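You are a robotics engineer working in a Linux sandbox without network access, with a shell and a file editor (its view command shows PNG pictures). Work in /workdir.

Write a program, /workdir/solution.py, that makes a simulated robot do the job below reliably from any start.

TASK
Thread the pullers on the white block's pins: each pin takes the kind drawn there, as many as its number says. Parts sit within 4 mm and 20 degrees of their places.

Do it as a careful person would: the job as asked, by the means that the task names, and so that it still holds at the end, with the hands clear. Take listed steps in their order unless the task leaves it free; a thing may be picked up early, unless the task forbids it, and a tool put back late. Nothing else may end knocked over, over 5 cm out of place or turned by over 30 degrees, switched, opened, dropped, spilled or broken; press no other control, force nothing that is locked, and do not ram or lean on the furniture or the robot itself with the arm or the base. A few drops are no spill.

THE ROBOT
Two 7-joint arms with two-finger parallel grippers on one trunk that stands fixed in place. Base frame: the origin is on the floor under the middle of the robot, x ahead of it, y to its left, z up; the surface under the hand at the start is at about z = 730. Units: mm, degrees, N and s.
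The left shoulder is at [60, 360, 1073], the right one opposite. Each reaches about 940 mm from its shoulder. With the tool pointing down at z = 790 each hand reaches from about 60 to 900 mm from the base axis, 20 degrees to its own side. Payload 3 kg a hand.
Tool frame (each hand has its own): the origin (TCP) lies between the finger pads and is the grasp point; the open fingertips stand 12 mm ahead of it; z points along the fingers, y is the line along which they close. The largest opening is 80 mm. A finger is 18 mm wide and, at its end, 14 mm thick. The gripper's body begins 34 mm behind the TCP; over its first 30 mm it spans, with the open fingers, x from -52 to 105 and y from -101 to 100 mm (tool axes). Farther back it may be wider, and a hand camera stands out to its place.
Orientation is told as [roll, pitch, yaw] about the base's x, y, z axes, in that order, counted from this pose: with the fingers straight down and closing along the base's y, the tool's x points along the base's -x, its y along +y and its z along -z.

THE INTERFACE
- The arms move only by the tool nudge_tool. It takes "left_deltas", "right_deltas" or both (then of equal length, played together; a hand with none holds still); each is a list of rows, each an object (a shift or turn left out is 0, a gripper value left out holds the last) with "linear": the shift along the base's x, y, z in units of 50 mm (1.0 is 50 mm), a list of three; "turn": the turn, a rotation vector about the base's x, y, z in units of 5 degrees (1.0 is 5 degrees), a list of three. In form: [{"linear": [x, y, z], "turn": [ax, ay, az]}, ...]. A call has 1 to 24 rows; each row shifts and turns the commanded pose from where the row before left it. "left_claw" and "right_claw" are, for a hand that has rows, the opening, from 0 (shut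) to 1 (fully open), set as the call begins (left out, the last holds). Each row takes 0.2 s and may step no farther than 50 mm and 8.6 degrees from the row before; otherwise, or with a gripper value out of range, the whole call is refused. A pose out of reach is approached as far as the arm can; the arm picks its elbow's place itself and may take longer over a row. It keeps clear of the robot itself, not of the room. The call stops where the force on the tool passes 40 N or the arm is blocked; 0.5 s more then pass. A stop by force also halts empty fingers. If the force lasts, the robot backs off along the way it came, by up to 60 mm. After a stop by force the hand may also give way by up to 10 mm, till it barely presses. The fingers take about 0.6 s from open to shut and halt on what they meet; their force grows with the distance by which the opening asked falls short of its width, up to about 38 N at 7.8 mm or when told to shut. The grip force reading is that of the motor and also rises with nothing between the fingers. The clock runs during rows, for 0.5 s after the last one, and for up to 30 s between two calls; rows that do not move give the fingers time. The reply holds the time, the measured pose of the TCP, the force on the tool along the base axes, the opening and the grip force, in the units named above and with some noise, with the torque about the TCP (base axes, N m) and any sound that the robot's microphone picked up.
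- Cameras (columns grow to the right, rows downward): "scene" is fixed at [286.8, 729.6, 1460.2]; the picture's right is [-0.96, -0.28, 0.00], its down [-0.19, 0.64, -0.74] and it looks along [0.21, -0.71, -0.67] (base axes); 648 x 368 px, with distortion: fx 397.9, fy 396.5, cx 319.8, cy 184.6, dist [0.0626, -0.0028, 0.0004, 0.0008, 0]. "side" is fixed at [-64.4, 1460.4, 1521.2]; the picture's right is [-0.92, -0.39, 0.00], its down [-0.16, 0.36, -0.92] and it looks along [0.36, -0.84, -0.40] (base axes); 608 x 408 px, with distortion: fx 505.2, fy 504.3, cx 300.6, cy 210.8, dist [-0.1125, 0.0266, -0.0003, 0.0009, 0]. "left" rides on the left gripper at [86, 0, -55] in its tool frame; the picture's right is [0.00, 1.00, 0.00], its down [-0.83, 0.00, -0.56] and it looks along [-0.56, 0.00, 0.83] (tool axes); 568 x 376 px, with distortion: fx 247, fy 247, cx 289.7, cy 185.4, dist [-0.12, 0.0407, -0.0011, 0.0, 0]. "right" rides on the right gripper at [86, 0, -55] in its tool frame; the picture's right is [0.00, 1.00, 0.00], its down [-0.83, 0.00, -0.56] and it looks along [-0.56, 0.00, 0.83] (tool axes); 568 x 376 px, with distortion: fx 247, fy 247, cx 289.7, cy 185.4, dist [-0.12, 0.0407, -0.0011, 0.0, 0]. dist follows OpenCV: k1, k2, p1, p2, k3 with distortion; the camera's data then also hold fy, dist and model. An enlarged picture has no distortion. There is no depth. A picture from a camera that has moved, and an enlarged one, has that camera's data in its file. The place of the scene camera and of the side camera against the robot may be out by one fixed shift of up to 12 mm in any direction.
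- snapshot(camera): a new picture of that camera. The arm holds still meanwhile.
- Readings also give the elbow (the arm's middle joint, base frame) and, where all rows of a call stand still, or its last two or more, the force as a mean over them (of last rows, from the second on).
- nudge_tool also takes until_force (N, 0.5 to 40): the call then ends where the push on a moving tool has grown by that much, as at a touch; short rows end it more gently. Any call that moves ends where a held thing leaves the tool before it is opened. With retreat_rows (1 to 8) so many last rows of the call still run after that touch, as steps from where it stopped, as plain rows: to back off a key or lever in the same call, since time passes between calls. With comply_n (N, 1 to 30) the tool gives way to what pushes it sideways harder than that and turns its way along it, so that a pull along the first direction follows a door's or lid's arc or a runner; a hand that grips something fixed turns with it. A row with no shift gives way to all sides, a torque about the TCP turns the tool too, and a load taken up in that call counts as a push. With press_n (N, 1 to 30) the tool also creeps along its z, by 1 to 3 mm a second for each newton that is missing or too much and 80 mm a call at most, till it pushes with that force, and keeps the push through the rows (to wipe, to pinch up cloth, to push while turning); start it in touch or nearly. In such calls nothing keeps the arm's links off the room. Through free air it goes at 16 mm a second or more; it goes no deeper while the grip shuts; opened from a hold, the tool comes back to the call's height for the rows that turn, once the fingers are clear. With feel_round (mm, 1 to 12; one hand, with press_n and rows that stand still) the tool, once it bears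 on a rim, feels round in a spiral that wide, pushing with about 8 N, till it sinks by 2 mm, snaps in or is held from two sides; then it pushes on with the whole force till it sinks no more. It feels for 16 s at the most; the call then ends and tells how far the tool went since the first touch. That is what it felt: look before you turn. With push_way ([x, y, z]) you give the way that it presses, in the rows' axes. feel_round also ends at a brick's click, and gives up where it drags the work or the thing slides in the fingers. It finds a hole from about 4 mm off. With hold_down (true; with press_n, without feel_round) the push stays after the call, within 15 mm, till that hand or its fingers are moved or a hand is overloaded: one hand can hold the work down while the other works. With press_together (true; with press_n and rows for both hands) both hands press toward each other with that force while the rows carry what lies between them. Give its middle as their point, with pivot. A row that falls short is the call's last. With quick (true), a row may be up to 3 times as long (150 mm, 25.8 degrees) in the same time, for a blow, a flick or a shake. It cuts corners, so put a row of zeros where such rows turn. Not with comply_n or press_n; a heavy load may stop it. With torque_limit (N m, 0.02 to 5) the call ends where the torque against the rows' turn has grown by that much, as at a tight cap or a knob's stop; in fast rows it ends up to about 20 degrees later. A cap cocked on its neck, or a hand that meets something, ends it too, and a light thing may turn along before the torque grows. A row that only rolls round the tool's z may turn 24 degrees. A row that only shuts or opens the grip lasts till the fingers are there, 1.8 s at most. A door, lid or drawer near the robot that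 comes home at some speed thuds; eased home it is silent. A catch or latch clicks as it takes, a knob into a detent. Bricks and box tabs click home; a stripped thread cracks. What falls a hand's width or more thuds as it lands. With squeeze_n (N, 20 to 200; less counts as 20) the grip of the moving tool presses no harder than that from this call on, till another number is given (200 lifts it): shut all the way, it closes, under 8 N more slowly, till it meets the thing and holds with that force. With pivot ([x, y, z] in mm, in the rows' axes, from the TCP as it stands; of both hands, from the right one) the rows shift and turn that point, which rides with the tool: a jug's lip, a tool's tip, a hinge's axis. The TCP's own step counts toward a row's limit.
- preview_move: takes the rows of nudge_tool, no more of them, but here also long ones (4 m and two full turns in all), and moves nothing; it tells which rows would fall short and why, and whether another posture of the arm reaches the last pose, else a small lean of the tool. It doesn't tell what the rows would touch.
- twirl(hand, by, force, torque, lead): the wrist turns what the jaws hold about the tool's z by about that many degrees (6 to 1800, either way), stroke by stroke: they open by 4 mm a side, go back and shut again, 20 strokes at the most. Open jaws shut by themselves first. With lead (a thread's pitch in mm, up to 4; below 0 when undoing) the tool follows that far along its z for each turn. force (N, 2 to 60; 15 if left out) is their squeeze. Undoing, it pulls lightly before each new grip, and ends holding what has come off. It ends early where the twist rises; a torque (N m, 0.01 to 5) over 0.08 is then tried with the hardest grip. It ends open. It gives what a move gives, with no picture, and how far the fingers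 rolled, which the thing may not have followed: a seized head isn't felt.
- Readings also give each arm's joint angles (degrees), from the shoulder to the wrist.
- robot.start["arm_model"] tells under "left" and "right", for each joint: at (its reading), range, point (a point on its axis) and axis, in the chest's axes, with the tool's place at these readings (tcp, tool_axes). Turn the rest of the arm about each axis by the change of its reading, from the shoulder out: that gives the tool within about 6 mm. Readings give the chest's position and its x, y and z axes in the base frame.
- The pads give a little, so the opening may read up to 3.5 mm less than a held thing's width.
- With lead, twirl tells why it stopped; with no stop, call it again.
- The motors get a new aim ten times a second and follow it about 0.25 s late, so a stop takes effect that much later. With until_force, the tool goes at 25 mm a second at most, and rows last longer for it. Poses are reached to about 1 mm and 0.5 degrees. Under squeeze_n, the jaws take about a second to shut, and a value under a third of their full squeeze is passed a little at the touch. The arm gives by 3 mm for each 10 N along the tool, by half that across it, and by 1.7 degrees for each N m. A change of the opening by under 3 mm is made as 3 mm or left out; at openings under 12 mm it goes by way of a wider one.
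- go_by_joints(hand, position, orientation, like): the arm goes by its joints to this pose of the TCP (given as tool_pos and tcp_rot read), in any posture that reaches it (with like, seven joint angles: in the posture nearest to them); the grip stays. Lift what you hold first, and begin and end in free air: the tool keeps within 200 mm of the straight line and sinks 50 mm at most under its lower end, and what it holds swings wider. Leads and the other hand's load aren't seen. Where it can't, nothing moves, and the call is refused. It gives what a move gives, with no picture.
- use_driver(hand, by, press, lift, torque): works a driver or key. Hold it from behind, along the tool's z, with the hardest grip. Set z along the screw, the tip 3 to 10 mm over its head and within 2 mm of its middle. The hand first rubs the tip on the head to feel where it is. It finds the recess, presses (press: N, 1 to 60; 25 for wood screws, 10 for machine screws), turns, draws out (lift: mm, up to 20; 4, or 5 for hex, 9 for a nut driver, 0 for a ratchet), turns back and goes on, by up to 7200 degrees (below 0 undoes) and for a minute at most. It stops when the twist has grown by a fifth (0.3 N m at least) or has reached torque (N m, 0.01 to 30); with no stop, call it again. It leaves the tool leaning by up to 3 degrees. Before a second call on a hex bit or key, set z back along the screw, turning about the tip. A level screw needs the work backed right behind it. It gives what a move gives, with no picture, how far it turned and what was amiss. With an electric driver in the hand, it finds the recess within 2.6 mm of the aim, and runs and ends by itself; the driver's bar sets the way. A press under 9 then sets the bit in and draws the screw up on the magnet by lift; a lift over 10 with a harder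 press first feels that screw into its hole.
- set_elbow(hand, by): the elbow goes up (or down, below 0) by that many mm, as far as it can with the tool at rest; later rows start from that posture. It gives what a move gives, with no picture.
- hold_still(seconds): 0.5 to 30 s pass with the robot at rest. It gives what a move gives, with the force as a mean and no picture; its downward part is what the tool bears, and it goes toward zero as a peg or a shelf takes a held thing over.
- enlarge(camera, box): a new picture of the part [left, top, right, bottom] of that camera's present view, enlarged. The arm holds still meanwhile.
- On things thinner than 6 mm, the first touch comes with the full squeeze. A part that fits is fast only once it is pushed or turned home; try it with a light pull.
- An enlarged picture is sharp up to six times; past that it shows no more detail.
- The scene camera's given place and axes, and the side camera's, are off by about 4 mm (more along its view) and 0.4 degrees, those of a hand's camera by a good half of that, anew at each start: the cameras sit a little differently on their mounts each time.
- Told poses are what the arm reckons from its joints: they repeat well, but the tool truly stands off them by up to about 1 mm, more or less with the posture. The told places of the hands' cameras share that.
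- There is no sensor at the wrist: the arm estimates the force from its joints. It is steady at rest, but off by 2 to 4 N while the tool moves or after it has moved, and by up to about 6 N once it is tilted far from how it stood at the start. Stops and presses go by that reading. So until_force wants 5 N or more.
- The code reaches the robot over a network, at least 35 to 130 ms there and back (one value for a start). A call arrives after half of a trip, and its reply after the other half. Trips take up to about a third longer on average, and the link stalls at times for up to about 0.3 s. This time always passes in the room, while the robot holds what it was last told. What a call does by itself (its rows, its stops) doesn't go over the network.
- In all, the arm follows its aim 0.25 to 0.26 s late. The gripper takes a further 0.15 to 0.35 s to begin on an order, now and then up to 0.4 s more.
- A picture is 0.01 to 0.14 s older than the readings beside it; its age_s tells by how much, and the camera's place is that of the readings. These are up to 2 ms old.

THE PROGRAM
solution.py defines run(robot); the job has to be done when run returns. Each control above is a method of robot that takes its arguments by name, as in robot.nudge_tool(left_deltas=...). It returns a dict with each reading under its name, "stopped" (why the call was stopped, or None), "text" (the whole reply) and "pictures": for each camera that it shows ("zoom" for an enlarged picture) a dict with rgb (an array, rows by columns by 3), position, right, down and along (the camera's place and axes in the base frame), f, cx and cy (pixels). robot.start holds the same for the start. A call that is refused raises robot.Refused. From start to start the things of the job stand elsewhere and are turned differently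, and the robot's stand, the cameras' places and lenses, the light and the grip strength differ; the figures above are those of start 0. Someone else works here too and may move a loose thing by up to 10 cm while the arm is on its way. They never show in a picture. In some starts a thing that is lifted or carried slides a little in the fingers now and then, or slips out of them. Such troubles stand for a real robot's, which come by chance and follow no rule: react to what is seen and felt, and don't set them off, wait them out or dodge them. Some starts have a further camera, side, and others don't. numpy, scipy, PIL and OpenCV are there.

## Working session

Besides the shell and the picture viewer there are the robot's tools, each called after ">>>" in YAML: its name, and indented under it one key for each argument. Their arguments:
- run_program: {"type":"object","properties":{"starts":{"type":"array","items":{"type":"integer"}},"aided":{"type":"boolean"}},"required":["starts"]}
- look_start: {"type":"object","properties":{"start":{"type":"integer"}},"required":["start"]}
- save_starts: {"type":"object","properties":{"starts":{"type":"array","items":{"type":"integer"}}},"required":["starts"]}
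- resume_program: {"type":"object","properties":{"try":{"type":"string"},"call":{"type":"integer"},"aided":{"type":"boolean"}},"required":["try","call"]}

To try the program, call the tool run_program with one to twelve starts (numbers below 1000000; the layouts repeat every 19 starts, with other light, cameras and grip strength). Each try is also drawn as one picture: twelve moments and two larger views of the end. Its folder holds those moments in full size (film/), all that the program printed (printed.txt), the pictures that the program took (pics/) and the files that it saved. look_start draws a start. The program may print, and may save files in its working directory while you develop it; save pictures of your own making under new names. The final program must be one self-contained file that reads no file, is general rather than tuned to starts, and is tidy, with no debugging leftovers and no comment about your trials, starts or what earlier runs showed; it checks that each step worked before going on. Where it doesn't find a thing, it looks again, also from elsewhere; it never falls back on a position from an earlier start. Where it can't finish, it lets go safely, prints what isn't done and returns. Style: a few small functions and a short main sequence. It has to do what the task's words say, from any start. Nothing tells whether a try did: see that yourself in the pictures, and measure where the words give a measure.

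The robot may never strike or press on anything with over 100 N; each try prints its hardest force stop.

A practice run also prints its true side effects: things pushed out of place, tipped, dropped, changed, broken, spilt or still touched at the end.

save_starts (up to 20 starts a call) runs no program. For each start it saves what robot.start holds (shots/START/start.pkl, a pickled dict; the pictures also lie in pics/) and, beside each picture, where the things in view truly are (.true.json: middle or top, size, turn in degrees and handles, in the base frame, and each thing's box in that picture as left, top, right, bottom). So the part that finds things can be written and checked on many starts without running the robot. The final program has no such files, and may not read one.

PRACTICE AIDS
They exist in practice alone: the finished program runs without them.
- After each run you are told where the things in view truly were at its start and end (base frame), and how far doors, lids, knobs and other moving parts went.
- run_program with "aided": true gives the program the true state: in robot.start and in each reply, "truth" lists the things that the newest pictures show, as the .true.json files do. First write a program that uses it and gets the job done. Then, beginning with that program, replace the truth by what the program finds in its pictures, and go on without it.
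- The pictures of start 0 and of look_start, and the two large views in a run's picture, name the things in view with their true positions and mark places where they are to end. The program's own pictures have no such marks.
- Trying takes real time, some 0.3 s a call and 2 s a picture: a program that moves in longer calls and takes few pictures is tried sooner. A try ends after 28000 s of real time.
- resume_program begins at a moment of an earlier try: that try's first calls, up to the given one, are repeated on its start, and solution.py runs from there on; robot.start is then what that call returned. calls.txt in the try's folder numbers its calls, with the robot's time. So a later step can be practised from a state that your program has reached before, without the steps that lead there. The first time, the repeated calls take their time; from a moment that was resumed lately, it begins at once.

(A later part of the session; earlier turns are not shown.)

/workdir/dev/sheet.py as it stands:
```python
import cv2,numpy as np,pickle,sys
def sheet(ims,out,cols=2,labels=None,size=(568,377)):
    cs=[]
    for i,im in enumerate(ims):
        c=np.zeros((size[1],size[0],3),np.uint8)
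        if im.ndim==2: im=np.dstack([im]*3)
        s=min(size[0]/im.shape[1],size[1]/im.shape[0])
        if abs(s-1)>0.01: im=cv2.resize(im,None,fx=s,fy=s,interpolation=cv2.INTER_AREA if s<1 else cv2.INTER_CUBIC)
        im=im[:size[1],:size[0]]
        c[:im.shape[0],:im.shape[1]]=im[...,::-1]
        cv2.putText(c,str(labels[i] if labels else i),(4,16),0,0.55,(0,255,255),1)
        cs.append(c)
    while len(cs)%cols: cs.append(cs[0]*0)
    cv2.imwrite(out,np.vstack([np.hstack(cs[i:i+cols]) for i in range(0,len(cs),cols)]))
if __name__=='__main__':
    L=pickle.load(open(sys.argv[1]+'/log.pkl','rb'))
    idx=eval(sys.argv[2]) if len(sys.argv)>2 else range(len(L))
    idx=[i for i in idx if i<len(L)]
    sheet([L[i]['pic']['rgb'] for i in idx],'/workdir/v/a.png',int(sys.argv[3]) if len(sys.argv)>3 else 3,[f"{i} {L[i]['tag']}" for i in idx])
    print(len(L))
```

```bash
cd /workdir && sed -n 420,800p src/main.py
```

```text
        line = target + np.linspace(0.03, 1, 100)[:, None] * (cameras[..., None, :] - target)
        return (self.lookup(self.heights, line) < line[..., 2] + 3).all(-1)

    def open_pins(self, kind):
        return [pin for pin in self.pins if pin.kind == kind and pin.count < pin.wanted and not pin.in_doubt]

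    def on_block(self, point, margin=0):
        return (abs(placed(point[:3], inverse(self.block))[:2]) < np.add(BLOCK_HALF, margin)).all()

    def doubt(self, point):
        """Distrust the count of the pin nearest to a mishap over the block."""
        if self.on_block(point):
            min(self.pins, key=lambda pin: np.linalg.norm((placed((12, 0, 0), pin.pose) - point[:3])[:2])).in_doubt = True

    def note_pullers(self, view):
        """Enter the loose pullers that a view shows, and return them."""
        seen = []
        for cell in eye_cells(view):
            floor = next(z for z in (BLOCK_TOP, TRAY_FLOOR, BOARD_TOP, TABLE_TOP)
                         if z <= self.lookup(self.heights, view.world(cell, z + THICKNESS)))
            puller = identify(view, view.world(cell, floor + THICKNESS) - (0, 0, THICKNESS))
            if not any(np.linalg.norm((view.world(cell, pin.seat(n)[2]) - pin.pose[:3])[:2]) < 5
                       and abs(wrapped(puller.pose[3] - pin.pose[3])) < 13
                       for pin in self.pins if pin.count <= pin.wanted for n in range(pin.count + 1)):
                seen.append(puller)
        noted = []
        for new in sorted(seen, key=lambda puller: -puller.quality):
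            near = [old for old in self.pullers if np.linalg.norm((old.middle() - new.middle())[:2]) < 11]
            if new.quality < 0.33 or any(old in noted for old in near):
                continue
            if not near:
                self.pullers.append(new)
            elif new.quality > near[0].quality - 0.2:
                near[0].kind, near[0].pose, near[0].quality = new.kind, new.pose, new.quality
            noted.append((near or [new])[0])
        return noted

    def note_clutter(self, view):
        """Map whatever else lies about: patches of sharp edges that no known thing explains."""
        known = np.zeros(view.valid.shape, np.uint8)
        solids = [np.r_[puller.outline(0), puller.outline()] for puller in self.pullers]
        solids.append(placed(np.r_[level(rectangle(BLOCK_HALF), BOARD_TOP), level(rectangle(BLOCK_HALF), PIN_TOP)], self.block))
        for y in TRAY_PLACES:
            rims = [level(rectangle(TRAY_HALF, y, inset), z) for inset in (0, TRAY_WALL) for z in (BOARD_TOP, TRAY_RIM)]
            solids += [placed(np.concatenate([rim[i:i + 2] for rim in rims]), self.board) for i in range(4)]
        for solid in solids:
            cv2.fillConvexPoly(known, cv2.convexHull(np.rint(view.cells(solid)).astype(np.int32)), 1)
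        known = cv2.dilate(known, disc(3 * view.scale))
        sharp = np.uint8(view.strength > max(0.1 / view.scale, 4 * view.grain)) & ~known
        mask = np.uint8(ndimage.binary_fill_holes(cv2.morphologyEx(sharp, cv2.MORPH_CLOSE, disc(1.5 * view.scale)))) & ~known
        mask = cv2.dilate(cv2.erode(mask, disc(4.5 * view.scale)), disc(3.5 * view.scale))
        cells = np.argwhere(ndimage.binary_erosion(view.valid, iterations=int(12 * view.scale)))
        x, y = np.rint(view.world(cells[:, ::-1])[:, :2] - self.CORNER).astype(int).T
        self.clutter[y.clip(0, self.SHAPE[0] - 1), x.clip(0, self.SHAPE[1] - 1)] = mask[tuple(cells.T)]


# The arms

class Hand:
    """One arm with its gripper and its camera."""

    def __init__(self, robot, name, table):
        self.robot, self.name, self.table, self.reply = robot, name, table, robot.start
        self.side = 1 if name == "left" else -1
        model = robot.start["arm_model"][name]
        self.shoulder = robot.start["chest position"] + np.dot(model["point"][0], robot.start["chest axes"])
        self.posture = list(self.read("joint angles"))
        self.lens = robot.start["pictures"][name]
        self.error = np.zeros(6)
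        place, axes = camera_frame(self.lens, self.error)
        self.camera, self.camera_axes = placed(place, inverse(self.pose)), axes @ turns(self.pose)
        self.other, self.parked = None, False

    def read(self, key):
        return self.reply[f"{self.name}_{key}"]

    @property
    def pose(self):
        return self.unwound(np.r_[self.read("tool_pos"), self.read("tcp_rot")[::-1]])

    def twist(self, poses):
        """The last joint's angle from the middle of its range."""
        way = poses[..., :2] - self.shoulder[:2]
        return wrapped(self.side * (poses[..., 3] - np.degrees(np.arctan2(way[..., 1], way[..., 0]))) + 45)

    def unwound(self, pose):
        way = pose[:2] - self.shoulder[:2]
        yaw = np.degrees(np.arctan2(way[1], way[0])) + self.side * (self.twist(pose) - 45)
        return np.r_[pose[:3], yaw, pose[4:]]

    def reaches(self, poses):
        up = turns(poses)[..., 2]
        wrist = poses[..., :3] + 207 * up - self.shoulder
        along = (wrist * up).sum(-1)
        stretch = np.hypot(along, np.linalg.norm(wrist - along[..., None] * up, axis=-1) - 88)
        return (stretch > 255) & (stretch < 702) & (abs(self.twist(poses)) < 150)

    def nudge(self, rows, opening=None, **options):
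        """Play rows; tell whether they all ran."""
        if opening is not None:
            options[f"{self.name}_claw"] = min(1.0, float(opening) / 80)
        for first in range(0, len(rows), 24):
            self.reply = self.robot.nudge_tool(**{f"{self.name}_deltas": rows[first:first + 24]}, **options)
            if self.reply["stopped"]:
                return False
        return True

    def move(self, *goals, step=45, **options):
        """Go straight from goal to goal; tell whether nothing stopped the hand."""
        rows, here = [], self.pose
        for goal in map(self.unwound, goals):
            count = int(max(np.linalg.norm((goal - here)[:3]) / step, np.linalg.norm((goal - here)[3:]) / 7.5)) + 1
            path = Rotation.from_matrix(turns(np.linspace(here, goal, count + 1)))
            rows += [{"linear": ((goal - here)[:3] / count / 50).tolist(), "turn": (turn / 5).tolist()}
                     for turn in (path[1:] * path[:-1].inv()).as_rotvec(degrees=True)] + [{}]
            here = goal
        return self.nudge(rows[:-1], **options)

    def settle(self, goal):
        for _ in range(3):
            if np.linalg.norm((self.pose - goal)[:2]) < 0.5 and abs(wrapped(self.pose - goal)[2:]).max() < 1.5:
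                break
            self.move(goal)

    def touch(self, z):
        """Go down gently to height z; tell whether something was met before."""
        goal = at_height(self.pose, z)
        if self.pose[2] > z + 14 and not self.move(shifted(goal, z=10), step=5, until_force=8):
            return True
        return not self.move(goal, step=1.2, until_force=6)

    def grip(self, opening):
        self.nudge([{}] * 6, opening)

    def holds(self):
        return self.read("finger_gap") > 3 and self.read("finger_force") > 8

    def travel(self, goal, opening=None):
        """Go to a pose over the top of everything on the way."""
        start, goal = self.pose, self.unwound(goal)
        way = np.linspace(start, goal, 40)
        chart = cv2.dilate(self.table.heights, np.ones((41, 41)))
        clear = self.table.lowest(chart, way, np.full(len(way), self.read("finger_gap"))).max()
        clear = max(clear, self.table.lowest(chart, way, np.full(len(way), opening or 0)).max()) + 22
        self.parked = False
        if start[2] < clear - 1 and not self.move(at_height(start, clear)):
            raise Blocked(self.reply["stopped"])
        if not self.move(*[at_height(goal, clear)] * int(goal[2] < clear - 1), goal, opening=opening):
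            raise Blocked(self.reply["stopped"])

    def park(self):
        """Go to rest at the robot's side, and untwist the upper arm there."""
        if not self.parked:
            rest = np.r_[self.shoulder + (400, 170 * self.side, -20), 0, 0, 0]
            self.travel(rest)
            if abs(self.read("joint angles")[2]) > 30:
                self.reply = self.robot.go_by_joints(hand=self.name, position=rest[:3].tolist(),
                                                     orientation=[0, 0, 0], like=self.posture)
            self.parked = True

    def take_over(self):
        self.other.park()
        if abs(self.read("joint angles")[2]) > 50:
            self.park()

    def snapshot(self):
        return self.robot.snapshot(camera=self.name)["pictures"][self.name]

    def view(self, centre, half, past_fingers=False):
        """An enlarged view of the square round a point, from where the hand is."""
        pose = self.pose
        right, down, along = self.camera_axes @ turns(pose).T
        lens = dict(self.lens, position=placed(self.camera, pose), right=right, down=down, along=along)
        frame = np.array(lens["rgb"].shape[1::-1], float)
        limit = frame if past_fingers else frame * (1, 0.66)
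        corners = pixels(lens, self.error, centre + level(arc(1) * half, 0)).clip(0, limit)
        size = frame * np.clip((np.ptp(corners, axis=0) / frame).max(), 1 / 6, limit[1] / frame[1])
        corner = np.clip((corners.min(0) + corners.max(0) - size) / 2, 0, limit - size)
        box = np.r_[corner, corner + size].round().astype(int).tolist()
        return View(self.robot.enlarge(camera=self.name, box=box)["pictures"]["zoom"], self.error, centre, half)

    def aim(self, target, half, distance, yaws=range(0, 360, 20), least_slant=0.0):
        """Bring the camera as nearly over a point as the arm allows; tell whether it could."""
        slants = np.r_[[(0, 0)], np.concatenate([arc(slant)[:-1:2] for slant in (0.2, 0.4, 0.7, 1.1)])]
        options = grid(range(len(slants)), yaws, (-10, 0, 10, 20, 30))
        ways = level(slants[options[:, 0].astype(int)], 1)
        cameras = target + distance * ways / np.linalg.norm(ways, axis=1, keepdims=True)
        poses = np.c_[cameras, options[:, 1:], np.zeros(len(options))]
        turn = turns(poses)
        poses[:, :3] -= turn @ self.camera
        ahead, aside, up = np.einsum("nij,ni->jn", turn, target - cameras)
        angle, slant = np.degrees(np.arctan2(ahead, -up)), np.hypot(*ways[:, :2].T)
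        cut_off = np.maximum(0, abs(angle - 23) + np.degrees(np.arctan(half / distance)) - 26)
        cost = (100 * slant + 3 * cut_off + 30 * abs(aside) / distance
                + 0.1 * abs(self.twist(poses) - self.twist(self.pose)))
        usable = np.flatnonzero(self.reaches(poses) & (slant >= least_slant) & (abs(angle - 23) < 22))
        usable = usable[np.argsort(cost[usable])[:200]]
        if len(usable):
            chart = cv2.dilate(self.table.heights, np.ones((21, 21)))
            usable = usable[self.table.lowest(chart, poses[usable], np.full(len(usable), 80)) + 15 < poses[usable, 2]]
        if not len(usable):
            return False
        self.travel(poses[usable[np.argmin(cost[usable] + 100 * ~self.table.in_sight(cameras[usable], target))]], 80)
        return True


# Finding the job

def nearer(hands, point):
    return min(hands, key=lambda hand: np.linalg.norm(hand.shoulder - point))


def find_block(table, hands):
    """Find the block and the card behind it from high up; tell whether they were seen."""
    taken = []
    for x, y in ((520, 130), (520, -130), (620, 250), (620, -250), (440, 60), (440, -60)):
        hand = nearer(hands, (x, y, TABLE_TOP))
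        hand.take_over()
        hand.travel(np.array([x, y, 1080, 0, 8, 0.0]), 80)
        taken.append((hand.snapshot(), hand))
        views = [View(picture, by.error, np.array([650, 0, BLOCK_TOP]), (400, 560), 0.9) for picture, by in taken]
        marks = [mark.mean(0) for view in views for mark in blue_marks(view)]
        if len(taken) % 2 == 0 and len(marks) > 5:
            table.block, score = search(views, BLOCK, (*np.median(marks, 0)[:2], 0, 0, 0, 0), (100, 130, 45), (5, 5, 2.5))
            table.card, card_score = search(views, CARD, compose(table.block, np.array([220, 0, 0, 0, 0, 0])),
                                            (100, 250, 24), (5, 12, 2))
            keep("block", views, None, table.block, score=score, card=table.card, card_score=card_score)  #D
            if score > 0.3:
                table.redraw()
                return True
    return False


def calibrate(hand, table):
    """Work out how the camera truly sits, from the block's digits as seen from all round."""
    hand.take_over()
    centre, sightings, digits = placed((0, 0, BLOCK_TOP), table.block), [], []
    target = centre + (-20, 50 * hand.side, 0)
    for yaw, distance, slant in ((70, 170, 0.3), (0, 300, 0), (-60, 170, 0.3), (-110, 280, 0), (-170, 170, 0.3)):
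        if not hand.aim(target, 40, distance, hand.side * yaw + span(20, 10), slant):
            continue
        view = View(hand.snapshot(), hand.error, centre, 190, 2)
        for mark in blue_marks(view):
            spot = mark.mean(0)
            if all(np.linalg.norm(spot - digit) > 20 for digit in digits):
                digits.append(spot)
            index = np.linalg.norm(spot - digits, axis=1).argmin()
            sightings.append((view.picture, index, pixels(view.picture, hand.error, spot[None])[0]))

    def misfit(guess):
        spots = level(guess[6:].reshape(-1, 2), BLOCK_TOP)
        gaps = [(pixels(picture, guess[:6], spots[[i]])[0] - seen) * np.linalg.norm(spots[i] - picture["position"])
                / picture["f"] for picture, i, seen in sightings]
        return np.r_[np.ravel(gaps), guess[:6] / (12, 12, 12, 1.2, 1.2, 1.2)]

    guess = np.r_[hand.error, [value for digit in digits for value in digit[:2]]]
    for loss in ("soft_l1", "cauchy"):
        guess = least_squares(misfit, guess, loss=loss, f_scale=0.4).x
    hand.error = guess[:6]
    dbg("calibrated", hand.name, len(sightings), len(digits), guess[:3], guess[3:6] * 10, np.median(abs(misfit(guess))), guess[6:].reshape(-1, 2).mean(0))  #D


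def read_pins(hand, table):
    """Read each pin's kind, place and number off the block; tell whether all were plain to see."""
    centre = placed((0, 0, BLOCK_TOP), table.block)
    hand.take_over()
    for distance, yaws in ((300, (0, 180)), (340, range(0, 360, 20)), (260, range(0, 360, 20))):
        if not hand.aim(centre, 110, distance, yaws):
            continue
        view = hand.view(centre, np.array([125, 185]))
        table.block = refine([view], BLOCK, table.block, (3, 3, 0, 1, 0, 0))[0]
        pins = []
        for ink in blue_marks(view):
            digit = ink.mean(0)
            poses = np.array([compose(np.r_[digit, yaw, 0, 0], np.array([away, 0, 0, 0, 0, 0]))
                              for yaw in range(0, 360, 5) for away in range(17, 27, 2)])
            fits = [(kind, *refine([view], edges, poses[view.match(edges, poses, 1).argmax()], (1.5, 1.5, 0, 3, 0, 0)))
                    for kind, edges in DRAWINGS.items()]
            kind, pose, score = max(fits, key=lambda fit: fit[2])
            if score > 0.3:
                pins.append(Pin(kind, read_digit(ink, pose), pose, digit, len(ink) / view.scale ** 2))
                dbg("pin", kind, pins[-1].wanted, pose[:4], pose[:2] - table.block[:2], *[fit[2] for fit in fits])  #D
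        keep("pins", [view], None, table.block)  #D
        table.pins = max(table.pins, pins, key=len)
        places = np.array([placed(pin.pose[:3], inverse(table.block))[:2] for pin in table.pins]).reshape(-1, 2)
        lines = [1 + (np.diff(np.sort(values)) > 20).sum() for values in places.T]
        if len(places) > 4 and len(places) == np.prod(lines) and abs(places.mean(0)).max() < 25:
            table.redraw()
            return True
    return False


def survey(table, hands, offset=(0, 0)):
    """Look the table over from above, patch by patch."""
    views, coarse, half = [], [], np.array([130, 195])
    rows = np.arange(table.block[0] - 170 + offset[0], 940, 170)
    for column, y in enumerate(table.block[1] + offset[1] + np.array([-400, -135, 135, 400])):
        hand = nearer(hands, (0, y - table.block[1] - offset[1], 0))
        hand.take_over()
        for x in rows[::1 - 2 * (column % 2)]:
            target = np.array([x, y, TRAY_FLOOR + 2])
            if table.lookup(table.heights, target - (70, 0, 0)) < PIN_TOP + 1 and hand.aim(target, 120, 365, (0, 180)):
                views.append(hand.view(target, half))
                coarse.append(View(views[-1].picture, hand.error, target, half, 0.7))
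    if table.board is None:
        table.board, score = search(coarse, BOARD, table.block, (60, 60, 3), (4, 4, 1))
        table.board = refine(views, BOARD, table.board, (1, 1, 0, 0.1, 0, 0))[0]
        dbg("board", table.board, table.board - table.block, score)  #D
        table.redraw()
    for view in views:
        table.note_pullers(view)
    for view in views:
        table.note_clutter(view)
    keep("survey", views, found=len(table.pullers))  #D
    for puller in table.pullers:  #D
        dbg("   found", puller.kind, puller.middle(), puller.pose[3:], puller.quality)  #D


# Planning

@dataclass
class Grasp:
    hand: Hand
    pose: np.ndarray
    width: float
    opening: float
    pin: Pin
    cost: float


def pin_for(hand, kind, yaw_in_hand):
    """The open pin farthest on this hand's side that it reaches with a puller so turned in it."""
    pins = sorted(hand.table.open_pins(kind), key=lambda pin: -hand.side * pin.pose[1])
    for pin in pins:
        pose = compose(pin.pose, np.array([EYE_TO_GRIP, 0, FINGERTIP, -yaw_in_hand, 0, 0]))
        if hand.reaches(np.array([pose, shifted(pose, z=60)])).all():
            return pin
    return None


def plan_grasp(hand, puller, chart):
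    """The best way for a hand to take a puller; one with a pin holds it so that it can be threaded."""
    table, ways = hand.table, PINCHES[puller.kind]
    pins = [pin_for(hand, puller.kind, yaw) for yaw in (0, 180)]
    way, flip, pitch, tight = grid(range(len(ways)), (0, 1), span(24, 8), (0, 1)).astype(int).T
    x, y, heading, width, offset = ways[way].T
    across = np.c_[-np.sin(np.radians(heading)), np.cos(np.radians(heading)), 0 * x] @ turns(puller.pose).T
    middle = placed(level(np.c_[x, y], THICKNESS / 2), puller.pose)
    yaw = np.degrees(np.arctan2(-across[:, 0], across[:, 1])) + 180 * flip
    poses = np.c_[middle, yaw, pitch, 0 * x]
    corner = np.sign(pitch) * np.maximum(0, abs(pitch) - 8) * 0.35
    poses[:, :3] -= np.einsum("nij,nj->ni", turns(poses), np.c_[corner, 0 * x, 0 * x + THICKNESS / 2 - FINGERTIP])
    poses[:, 2] -= abs(across[:, 2]) * width / 2
    direct = ((heading == 0) & (x > 11) & (pitch == 0) & (lean(puller.pose) == 0)
              & np.array([pin is not None for pin in pins])[flip])
    cost = (30 * ~direct + 6 * tight + 0.4 * abs(pitch) + abs(offset) * (1 + abs(pitch) / 8) + 4 * (heading % 90 > 0)
            + 0.2 * np.linalg.norm(middle - puller.middle(), axis=1) + 30 * abs(across[:, 2]) + 2 * flip * direct
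            + 0.01 * abs(hand.twist(poses) - hand.twist(hand.pose)) + RNG.uniform(0, 12 * puller.misses, len(x)))
    usable = np.flatnonzero(hand.reaches(poses) & (abs(across[:, 2]) < 0.4) & (abs(offset) < 5.5 - abs(pitch) / 8))
    usable = usable[np.argsort(cost[usable])]
    charts = [cv2.dilate(chart, disc(margin)) for margin in (4, 2)]
    openings = width + np.where(tight, 5, 8)
    spare = 2 + (9 - abs(corner)) * abs(np.sin(np.radians(pitch)))
    for part in np.array_split(usable, len(usable) // 150 + 1):
        floors = [table.lowest(wide, poses[part], openings[part]) for wide in charts] if len(part) else [[], []]
        for i, z in zip(part, np.where(tight[part], floors[1], floors[0])):
            if z < poses[i, 2] + spare[i]:
                pose = at_height(poses[i], max(z, poses[i, 2] - 2 * (lean(puller.pose) > 0)))
                return Grasp(hand, pose, width[i], openings[i], pins[flip[i]] if direct[i] else None, cost[i])
    return None


def plan_drag(hand, puller, chart):
    """A pose with the shut fingertips on a puller's back, and the way to draw it into the open."""
    table, outline = hand.table, puller.outline(0)
    high = chart > outline[:, 2].min() + 3
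    room = depth_in(~high) - depth_in(high)
    ways, lengths = level(arc(1)[:-1], 0), np.arange(0, 160, 6)
    gaps = table.lookup(room, outline + ways[:, None, None] * lengths[:, None, None]).min(2)
    free = np.logical_and.accumulate(gaps > min(gaps[0, 0], 3) - 1.5, axis=1)
    worth = np.where(free, gaps.clip(max=25) - 0.1 * lengths, -99)[:, 5:].max(1)
```

```bash
cd /workdir && sed -n 800,1250p src/main.py
```

```text
    worth = np.where(free, gaps.clip(max=25) - 0.1 * lengths, -99)[:, 5:].max(1)
    ahead, here = ways @ turns(table.board)[:, 0], placed(puller.middle(), inverse(table.board))[0]
    worth[here + 36 * ahead < min(here, -BOARD_HALF[0]) - 1] = -99
    options = grid(span(9, 3), span(6, 3), range(0, 360, 15), span(16, 8))
    backs = placed(level(options[:, :2] + (19, 0), THICKNESS), puller.pose)
    poses = np.c_[backs, options[:, 2:], np.zeros(len(options))]
    poses[:, :3] += np.einsum("nij,nj->ni", turns(poses), np.c_[-8 * np.sign(options[:, 3]), 0 * backs[:, 0], 0 * backs[:, 0] + FINGERTIP])
    cost = np.hypot(options[:, 0], 2 * options[:, 1]) + abs(options[:, 3]) + 0.01 * abs(hand.twist(poses) - hand.twist(hand.pose))
    poses = poses[[i for i in np.argsort(cost) if abs(options[i, 1]) < 6 or options[i, 3] == 0]]
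    wide = cv2.dilate(chart, disc(2))

    def passing(poses, shift):
        moved = poses + np.r_[shift, 0, 0, 0]
        return poses[hand.reaches(moved) & (table.lowest(wide, moved, np.zeros(len(poses))) < poses[:, 2] - 1.5)]

    poses = np.concatenate([passing(part, (0, 0, 0)) for part in np.array_split(poses, 12)])[:150]
    for index in np.argsort(-worth)[:(worth > -50).sum()]:
        fitting = poses
        for length in (6, 12, 24, 36):
            fitting = passing(fitting, ways[index] * length) if len(fitting) else fitting
        if len(fitting):
            return fitting[0], ways[index] * 36
    return None


def free_spot(hand, kind, held):
    """A pose in which a hand lays its puller down in the open, from where it can be threaded."""
    table, chart = hand.table, hand.table.obstacles()
    room = depth_in(cv2.morphologyEx(chart, cv2.MORPH_GRADIENT, disc(1)) == 0)
    spots = placed(level(grid(span(130, 13), span(390, 13)), 0), table.board)
    spots[:, 2] = table.lookup(chart, spots)
    spots = np.c_[spots, 0 * spots][(table.lookup(room, spots) > 30) & (spots[:, 2] <= TRAY_FLOOR)]
    takers = [(taker, flip) for taker in (hand, hand.other) for flip in (0, 180) if pin_for(taker, kind, flip)]
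    wide, options = cv2.dilate(chart, disc(8)), []
    for yaw in range(0, 360, 30):
        lying = compose(np.array([0, 0, 0, yaw, 0, 0]), np.array([-17, 0, 0, 0, 0, 0]))
        laying = compose(lying, inverse(held))
        laying[4:] = laying[4:].clip((-24, -5), (24, 5))
        laying[:3] = placed((17, 0, 0), lying) - placed(placed((17, 0, 0), held), np.r_[0, 0, 0, laying[3:]])
        poses = spots + laying
        cost = (0.02 * np.linalg.norm((poses - hand.pose)[:, :2], axis=1) + 0.02 * abs(hand.twist(poses) - hand.twist(hand.pose))
                - table.lookup(room, spots).clip(0, 55) + 100)
        for taker, flip in takers:
            taking = spots + compose(lying, np.array([EYE_TO_GRIP, 0, FINGERTIP, flip, 0, 0]))
            turned = [taker.reaches(taking + (30, 0, 0, turn, 0, 0)) for turn in (-25, 25)]
            cost -= 50 * (turned[0] & turned[1] & (cost > 0)) * (1 + (taker is hand))
        options += [(cost[i], poses[i], spots[i] + lying) for i in np.flatnonzero(hand.reaches(poses))]
    for _, pose, lying in sorted(options, key=lambda option: option[0]):
        trials = np.array([pose, compose(lying, np.array([EYE_TO_GRIP, 0, FINGERTIP, 0, 0, 0])),
                           compose(lying, np.array([EYE_TO_GRIP, 0, FINGERTIP, 180, 0, 0]))])
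        openings = np.array([hand.read("finger_gap") + 12, 34, 34])
        if (table.lowest(wide, trials, openings) < table.lowest(np.broadcast_to(lying[2], wide.shape), trials, openings) + 1).all():
            return pose, lying
    return None


# Handling

def look_around(hand, point):
    """Look for pullers round a point."""
    point = np.r_[point[:2], TRAY_FLOOR]
    if hand.aim(point, 120, 340):
        view = hand.view(point, 140)
        hand.table.note_pullers(view)
        hand.table.note_clutter(view)
        keep("around", [view])  #D


def inspect(hand, puller):
    """Look closely at how a puller lies; tell whether it is still there."""
    table = hand.table
    hand.take_over()
    if not hand.aim(puller.middle(), 45, 180):
        return False
    above = hand.view(puller.middle(), 55)
    if puller not in table.note_pullers(above):
        keep("missing", [above], puller.kind, puller.pose)  #D
        return False
    table.note_clutter(above)
    edges, eye = PULLERS[puller.kind], above.cells(placed((0, 0, THICKNESS), puller.pose))
    floor = np.median(table.lookup(table.heights, puller.outline()))
    flat = np.r_[above.world(eye, floor + THICKNESS)[:2], floor, puller.pose[3], 0, 0]
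    flat, flat_score = refine([above], edges, flat, (0.6, 0.6, 0, 2, 0, 0))
    ground = table.lookup(cv2.dilate(table.obstacles(but=puller), disc(6)), placed(edges[:, :3], flat))
    puller.pose = flat
    keep("above", [above], puller.kind, flat, score=flat_score, ground=np.ptp(ground))  #D
    if (np.ptp(ground) > 0 or flat_score < 0.5 or puller.misses) and hand.aim(puller.middle(), 40, 170, least_slant=0.35):
        aslant = hand.view(puller.middle(), 45)
        tilted, score = fit_tilted([above, aslant], edges, eye, flat)
        again, again_score = refine([aslant], edges, flat, (0.7, 0.7, 0, 1, 0, 0))
        if np.linalg.norm((again - flat)[:2]) > 2 or (flat_score + again_score) / 2 < score - 0.01:
            puller.pose = tilted
        keep("inspect", [above, aslant], puller.kind, tilted, score=score, floor=floor, flat=(flat_score + again_score) / 2, off=np.linalg.norm((again - flat)[:2]), chose="flat" if puller.pose is flat else "TILTED")  #D
    return True


def fit_tilted(views, edges, eye, flat):
    """The best pose, and its score, with the eye anywhere on its ray in the first view."""
    options = grid(flat[2] + np.arange(-8, 36, 2), [flat[3]], span(45, 7.5), span(50, 12.5))
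    poses = np.c_[[views[0].world(eye, z) for z in options[:, 0]], options[:, 1:]]
    poses[:, :3] -= THICKNESS * turns(poses)[:, :, 2]
    starts = poses[np.argsort(-match(views, edges, poses, 0.8))[:4]]
    return max((refine(views, edges, pose, (0.7, 0.7, 1.2, 2, 4, 7)) for pose in starts), key=lambda fit: fit[1])


def come_over(hand, pose, opening, puller):
    """Bring the hand over a pose at a puller; return the pose put right by a last look, or None."""
    hand.take_over()
    hover = at_height(pose, max(pose[2] + 40, BLOCK_TOP + FINGERTIP + 8))
    hand.travel(hover, opening)
    view = hand.view(puller.middle(), 35)
    seen, score = refine([view], PULLERS[puller.kind], puller.pose, (1.2, 1.2, 0, 1.5, 0, 0))
    keep("hover", [view], puller.kind, seen, score=score, by=(seen - puller.pose)[[0, 1, 3]])  #D
    if score > 0.4 and np.linalg.norm((seen - puller.pose)[:2]) < 4:
        pose, puller.pose = shifted(pose, *(seen - puller.pose)[:2]), seen
    elif hand.table.in_sight(view.place, puller.outline()[::6, None]).all():
        return None
    hand.settle(at_height(pose, hover[2] - 10))
    return pose


def pick(grasp, puller):
    """Take a puller and lift it; return its pose in the hand, or None."""
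    hand, held = grasp.hand, None
    pose = come_over(hand, grasp.pose, grasp.opening, puller)
    if pose is None:
        return None
    if hand.touch(pose[2] + 0.8):
        dbg("   TOUCHED", wrapped(hand.pose - pose), hand.read("force"))  #D
        hand.move(shifted(hand.pose, z=1))
    if hand.pose[2] < pose[2] + 4:
        hand.grip(0)
        dbg("   shut", hand.read("finger_gap"), grasp.width, hand.read("finger_force"), wrapped(hand.pose - pose))  #D
        if hand.holds() and abs(hand.read("finger_gap") - grasp.width + 1) < 5:
            held = compose(inverse(hand.pose), puller.pose)
        else:
            hand.grip(grasp.opening)
    hand.move(shifted(hand.pose, z=30), step=10)
    return held


def drag(hand, puller, chart):
    """Draw a puller that the fingers can't get round into the open; tell whether there was a way."""
    plan = plan_drag(hand, puller, chart)
    dbg("   DRAG", *(plan or ["none"]))  #D
    pose = plan and come_over(hand, plan[0], 0, puller)
    if pose is None:
        return False
    if hand.touch(pose[2] - 6) and hand.pose[2] < pose[2] + 4:
        dbg("   on it", wrapped(hand.pose - pose))  #D
        hand.nudge([{}] * 3 + [{"linear": (plan[1] / 9 / 50).tolist()}] * 9, press_n=8)
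        puller.pose, puller.misses = shifted(puller.pose, *0.6 * plan[1]), 0
    hand.move(shifted(hand.pose, z=30), step=10)
    return True


def see_held(hand, kind, held):
    """The puller's pose in the hand as the camera sees it, or None if it no longer lies level there."""
    pose = compose(hand.pose, held)
    view = hand.view(Puller(kind, pose).middle(), 33, past_fingers=True)
    pose, score = refine([view], PULLERS[kind], pose, (1.5, 1, 0, 3, 0, 0))
    free, free_score = refine([view], PULLERS[kind], pose, (1, 0.5, 1, 1, 4, 2))
    keep("held", [view], kind, compose(inverse(hand.pose), pose), score=score, prior=held, hand=hand.pose, name=hand.name, free=free - pose, free_score=free_score, gap=hand.read("finger_gap"))  #D
    if score < 0.45 or lean(free) > 8 or free_score > score + 0.12:
        dbg("   SLID")  #D
        return None
    return compose(inverse(hand.pose), pose)


def see_pin(hand, pin, pose):
    """A pin's next seat by this hand's own camera, from the digit beside it; None if that isn't there."""
    camera = pin.digit + placed((-50, 0, 0), np.r_[0, 0, 0, pose[3:]])
    hand.travel(at_height(shifted(pose, *(camera - placed(hand.camera, pose))), PIN_TOP + FINGERTIP + 25))
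    view = hand.view(pin.digit, 30)
    keep("digit", [view], pose=pin.pose, marks=[(np.round(ink.mean(0) - pin.digit, 1)[:2].tolist(), round(len(ink) / view.scale ** 2 / pin.digit_area, 2)) for ink in blue_marks(view)])  #D
    for ink in blue_marks(view):
        shift = ink.mean(0) - pin.digit
        if np.linalg.norm(shift) < 8 and abs(len(ink) / view.scale ** 2 / pin.digit_area - 1) < 0.25:
            return shifted(pin.seat(pin.count), *shift[:2])
    dbg("   NO DIGIT")  #D
    return None


def see_seated(hand, pin, seat):
    """Tell whether a puller is seen lying on its seat."""
    view = hand.view(Puller(pin.kind, seat).middle(), 35)
    pose, score = refine([view], PULLERS[pin.kind], seat, (1, 1, 0, 3, 0, 0))
    keep("seated", [view], pin.kind, pose, score=score, off=(pose - seat)[[0, 1, 3]])  #D
    return score > 0.45 and np.linalg.norm((pose - seat)[:2]) < 3 and abs(pose[3] - seat[3]) < 10


def thread(hand, pin, held):
    """Bring the held puller's eye down over its pin and let go; tell whether it sits right."""
    seat = see_pin(hand, pin, compose(pin.pose, inverse(held)))
    held = None if seat is None else see_held(hand, pin.kind, held)
    if held is None:
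        return False
    goal = compose(seat, inverse(held * (1, 1, 1, 1, 0, 0)))
    over = shifted(goal, z=PIN_TOP + 7 - seat[2])
    if not hand.move(over):
        raise Blocked(hand.reply["stopped"])
    hand.settle(over)
    for _ in range(4):
        hand.touch(goal[2] - 1.5)
        dbg("   threading", wrapped(hand.pose - goal), hand.read("force"), hand.read("finger_gap"), (hand.reply["stopped"] or "")[28:70])  #D
        if not goal[2] + 1.5 < hand.pose[2] < over[2] - 12 or not hand.holds():
            break
        hand.move(shifted(hand.pose, *np.multiply(hand.read("force")[:2], 0.1)))
    seated = abs(hand.pose[2] - goal[2]) < 2.5
    if seated:
        hand.grip(hand.read("finger_gap") + 10)
    hand.move(at_height(hand.pose, over[2]), step=10)
    return seated and see_seated(hand, pin, seat)


def set_down(hand, puller, held):
    """Lay the held puller down where it is easy to take again."""
    pose, puller.pose = free_spot(hand, puller.kind, held) or (compose(puller.pose, inverse(held)), puller.pose)
    dbg("   set down", pose, puller.pose)  #D
    hand.travel(shifted(pose, z=35))
    hand.touch(pose[2])
    hand.grip(hand.read("finger_gap") + 10)
    hand.move(shifted(pose, z=40))


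def feel_stack(hand, pin):
    """Count the pullers on a pin by touching the top one."""
    hand.take_over()
    poses = np.array([compose(pin.pose, np.array([EYE_TO_GRIP, 0, FINGERTIP, yaw, 0, 0])) for yaw in (0, 180, 90, 270)])
    pose = poses[hand.reaches(poses).argmax()]
    hand.travel(shifted(pose, z=35), 0)
    hand.grip(0)
    hand.touch(pose[2] + pin.wanted * THICKNESS + 3)
    hand.move(shifted(pose, z=-2), step=1.2, until_force=6)
    dbg("   FELT", pin.kind, pin.count, hand.pose[2] - pose[2])  #D
    pin.count, pin.in_doubt = max(0, round((hand.pose[2] - pose[2]) / THICKNESS)), False
    hand.move(shifted(pose, z=40))
    hand.table.redraw()
    if pin.count > pin.wanted:
        hand.table.pullers.append(Puller(pin.kind, pin.seat(pin.count - 1)))


def deliver(grasp, puller, held):
    """Put the held puller on its pin, or else down in the open; look for it if it gets lost."""
    hand, table = grasp.hand, grasp.hand.table
    try:
        if grasp.pin and hand.holds() and thread(hand, grasp.pin, held):
            grasp.pin.count += 1
            table.redraw()
            return
        if hand.holds():
            set_down(hand, puller, held)
            table.pullers.append(puller)
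            return
    except Blocked as trouble:
        dbg("   BLOCKED", trouble, hand.pose, hand.read("finger_gap"))  #D
        if hand.holds():
            set_down(hand, puller, held)
    dbg("   LOST", hand.pose)  #D
    table.doubt(hand.pose)
    look_around(hand, hand.pose)


def fetch(table, hands, puller):
    """Bring one puller a step on: onto its pin if a hand can so take it, else into the open."""
    puller.tries += 1
    hand = nearer(hands, puller.middle())
    dbg("FETCH", puller.kind, puller.middle(), "try", puller.tries, hand.name)  #D
    if not inspect(hand, puller):
        table.pullers.remove(puller)
        look_around(hand, puller.middle())
        return
    table.doubt(puller.middle())
    chart = table.obstacles(but=puller)
    grasp = min(filter(None, (plan_grasp(each, puller, chart) for each in (hand, hand.other))),
                key=lambda grasp: grasp.cost + 8 * (grasp.hand is not hand), default=None)
    if (grasp is None or puller.misses > 1) and drag(hand, puller, chart) or grasp is None:
        return
    dbg("   grasp", grasp.hand.name, grasp.pose, grasp.width, grasp.opening, grasp.cost, "direct" if grasp.pin else "indirect")  #D
    held = pick(grasp, puller)
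    if held is None:
        dbg("   PICK FAILED")  #D
        puller.misses += 1
    else:
        puller.misses = 0
        table.pullers.remove(puller)
        deliver(grasp, puller, held)


def next_puller(table):
    """The next puller to fetch: any astray on the block, then kind by kind across the table."""
    kinds = list(FLANKS)
    wanted = [puller for puller in table.pullers
              if puller.tries < 12 and (table.open_pins(puller.kind) or table.on_block(puller.middle()))]
    return min(wanted, default=None, key=lambda puller: (
        puller.tries // 5, not table.on_block(puller.middle()), kinds.index(puller.kind),
        puller.pose[1] * (-1) ** kinds.index(puller.kind)))


def fill_pins(table, hands):
    """Fetch pullers till no known one is of use."""
    for _ in range(200):
        puller, doubtful = next_puller(table), [pin for pin in table.pins if pin.in_doubt]
        try:
            if doubtful and not (puller and table.on_block(puller.middle())):
                feel_stack(nearer(hands, doubtful[0].digit), doubtful[0])
            elif puller:
                fetch(table, hands, puller)
            else:
                return
        except Blocked as trouble:
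            dbg("   BLOCKED IN LOOP", trouble, hands[0].pose, hands[1].pose)  #D
            if any(hand.holds() for hand in hands):
                raise


def check_block(table, hands):
    """Look the block over once more; tell whether every pin is full and nothing lies askew on it."""
    centre = placed((0, 0, BLOCK_TOP), table.block)
    for y in (-70, 70):
        target = placed((0, y, BLOCK_TOP), table.block)
        hand = nearer(hands, centre)
        hand.take_over()
        if hand.aim(target, 90, 250, (0, 180)):
            view = hand.view(target, np.array([100, 110]))
            table.note_pullers(view)
            keep("end", [view], left=len(table.pullers))  #D
    return next_puller(table) is None and all(pin.count == pin.wanted for pin in table.pins)


def run(robot):
    table = Table()
    hands = [Hand(robot, name, table) for name in ("left", "right")]
    hands[0].other, hands[1].other = hands[1], hands[0]
    find_block(table, hands)
    for hand in hands[::-1]:
        calibrate(hand, table)
    read_pins(hands[0], table)
    for offset in ((0, 0), (60, 90), (-40, -80)):
        survey(table, hands, offset)
        dump(table, hands)  #D
        fill_pins(table, hands)
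        if check_block(table, hands):
            break
    dbg("END", [(pin.count, pin.wanted) for pin in table.pins], sum(pin.count for pin in table.pins))  #D
    for hand in hands:
        hand.park()
```

```bash
cd /workdir && cat dev/lib.py dev/dbg.py dev/build.py dev/sum.py; ls runs; ls runs/011_start9 | head; nproc; free -g
```

```text
import sys,pickle,glob,re,cv2,numpy as np
sys.path[:0]=['/workdir/src','/workdir/dev']
import main as M
from main import *
from sheet import sheet
M.dbg=lambda *a:None; M.keep=lambda *a,**k:None
np.set_printoptions(precision=2,suppress=True,linewidth=170)
def folder(n,s=None):
    return sorted(glob.glob(f'/workdir/runs/{int(n):03d}_start{"*" if s is None else s}'))[0]
class Pic(dict):
    def __missing__(p,k):
        if k!='rgb': raise KeyError(k)
        p[k]=cv2.imread(p['file'])[...,::-1].copy(); return p[k]
def log(n,s=None):
    f=folder(n,s); L=pickle.load(open(f+'/log.pkl','rb'))
    files=sorted([x for x in glob.glob(f+'/pics/*.png') if '/000_' not in x],key=lambda x:int(x.split('/')[-1].split('_')[0]))
    for e in L:
        e['views']=[(v[0] if 'rgb' in v[0] else Pic(v[0],file=files[v[0]['n']]),*v[1:]) for v in e['views']]
    return L
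def show(n,s,idx,out='/workdir/v/a.png',cols=4,size=(380,380),raw=False):
    L=log(n,s); ims=[]; lab=[]
    for i in idx:
        e=L[i]
        for a in e['views']:
            v=View(*a); im=v.rgb
            if raw: im=a[0]['rgb']
            elif e['kind'] and e['pose'] is not None: im=draw(v,PULLERS[e['kind']],compose(e['hand'],e['pose']) if 'hand' in e else e['pose'])
            ims.append(im); lab.append(f"{s}:{i} {e['tag']}")
    if out: sheet(ims,out,cols,lab,size=size)
    return ims,lab
def draw(v,edges,pose,im=None,col=(255,0,0),k=1,r=12):
    if im is None: im=cv2.resize(v.rgb,None,fx=k,fy=k,interpolation=cv2.INTER_CUBIC)
    e=edges[edges[:,6]==0] if edges.shape[1]>6 else edges
    for x,y in (v.cells(placed(e[:,:3],pose))+.5)*k-.5:
        if abs(x)<1e4 and abs(y)<1e4: cv2.circle(im,(int(x*16),int(y*16)),r,col,-1,cv2.LINE_AA,4)
    return im
def table_of(n,s=None):
    d=pickle.load(open(folder(n,s)+'/table.pkl','rb'))
    t=Table()
    t.block,t.board,t.card=d['block'],d['board'],d['card']
    t.clutter=np.unpackbits(d['clutter']).reshape(Table.SHAPE)
    t.pins=[Pin(**p) for p in d['pins']]; t.pullers=[Puller(**p) for p in d['pullers']]
    t.redraw()
    class R: start=d['start']
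    hands=[Hand(R,n,t) for n in('left','right')]
    for h,e in zip(hands,d['errors']): h.error=e
    hands[0].other,hands[1].other=hands[::-1]
    return t,hands
import pickle as _pickle, traceback as _tb, time as _time
_LOG=[]; _OUT=[]; _N=[0,0.,0]
def _fmt(a):
    if isinstance(a,np.ndarray): return '['+' '.join(f'{x:.1f}' for x in a.ravel())+']'
    if isinstance(a,(float,np.floating)): return f'{a:.2f}'
    return str(a)
def dbg(*a):
    if _OUT: _OUT[0].write(f'{_N[0]:4d} {_N[1]:6.1f} '+' '.join(map(_fmt,a))+'\n'); _OUT[0].flush()
def keep(tag,views,kind=None,pose=None,**more):
    if not _OUT: return
    dbg(f'  #{len(_LOG)} {tag}',kind,pose,*[x for k,v in more.items() if k!='hand' for x in (k,v)])
    _LOG.append(dict(tag=tag,kind=kind,pose=None if pose is None else np.array(pose),call=_N[0],views=[({k:x for k,x in v.args[0].items() if k!='rgb'},*v.args[1:]) for v in views],**more))
def dump(table,hands):
    import os
    if not os.path.exists('table.pkl'):
        st=dict(hands[0].robot.start); st['pictures']={k:st['pictures'][k] for k in('left','right')}
        _pickle.dump(dict(block=table.block,board=table.board,card=table.card,clutter=np.packbits(table.clutter),pins=[dict(vars(p)) for p in table.pins],pullers=[dict(vars(p)) for p in table.pullers],errors=[h.error for h in hands],start=st),open('table.pkl','wb'))
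class _Spy:
    def __init__(s,robot): s._r=robot; s.start=robot.start; s.Refused=robot.Refused
    def __getattr__(s,name):
        def call(**kw):
            _N[0]+=1
            r=getattr(s._r,name)(**kw); _N[1]=r.get('time_s',_N[1])
            for p in (r.get('pictures') or {}).values(): p['n']=_N[2]; _N[2]+=1
            odd=[l for l in r['text'].split('\n') if any(w in l for w in('reach','sound','hear','thud','left the','leaves','blocked','limit','slip','slid')) and 'every row' not in l]
            if odd:
                h='left' if 'left_deltas' in kw or kw.get('hand')=='left' else 'right'
                dbg('    !',name,' | '.join(odd)[:200],r.get(h+'_tool_pos'),r.get(h+'_tcp_rot'),r.get(h+'_joint angles'))
            return r
        return call
_run=run
def run(robot):
    _OUT.append(open('out.txt','w'))
    try: _run(_Spy(robot))
    except Exception:
        dbg(_tb.format_exc()); raise
    finally:
        dbg('cpu',_time.process_time()); _pickle.dump(_LOG,open('log.pkl','wb'))
import sys,re
s=open('/workdir/src/main.py').read()
if sys.argv[1]=='final':
    s=''.join(l for l in s.splitlines(True) if not l.rstrip().endswith('#D'))
else:
    s=s+'\n\n'+open('/workdir/dev/dbg.py').read()
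open(sys.argv[2] if len(sys.argv)>2 else '/workdir/solution.py','w').write(s)
compile(s,'solution.py','exec')
print(len(s.splitlines()),'lines')
import sys,glob,re
n=int(sys.argv[1]); only=sys.argv[2:]
fs=sorted(glob.glob(f'/workdir/runs/{n:03d}_start*'),key=lambda f:int(f.split('start')[-1]))
keys=['FETCH','indirect','TILTED','DRAG','missing','PICK FAILED','TOUCHED','SLID','NO DIGIT','BLOCKED','LOST','FELT','limit','out of reach','Traceback']
for f in fs:
    try: t=open(f+'/out.txt').read()
    except: print(f,'no out'); continue
    end=[l for l in t.split('\n') if ' END ' in l]
    last=t.strip().split('\n')[-1]
    print(f.split('start')[-1].rjust(3),'done',end[0].split()[-1] if end else '??',' '.join(last.split()[:4]),'|',', '.join(f'{k} {t.count(k)}' for k in keys if k in t),'| found',re.findall(r'survey None None found (\d+)',t))
002_start0
003_start1
004_start9
005_start0
005_start1
005_start2
005_start3
005_start4
005_start5
005_start6
005_start7
005_start8
005_start9
006_start10
006_start11
006_start12
006_start13
006_start14
006_start15
006_start16
006_start17
006_start18
007_start1
008_start0
009_start0
010_start0
011_start0
011_start1
011_start2
011_start3
011_start4
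011_start5
011_start6
011_start7
011_start8
011_start9
calls.txt
film
film.png
log.pkl
out.txt
pics
printed.txt
solution.py
table.pkl
2
               total        used        free      shared  buff/cache   available
Mem:               3           0           3           0           0           3
Swap:              0           0           0
```

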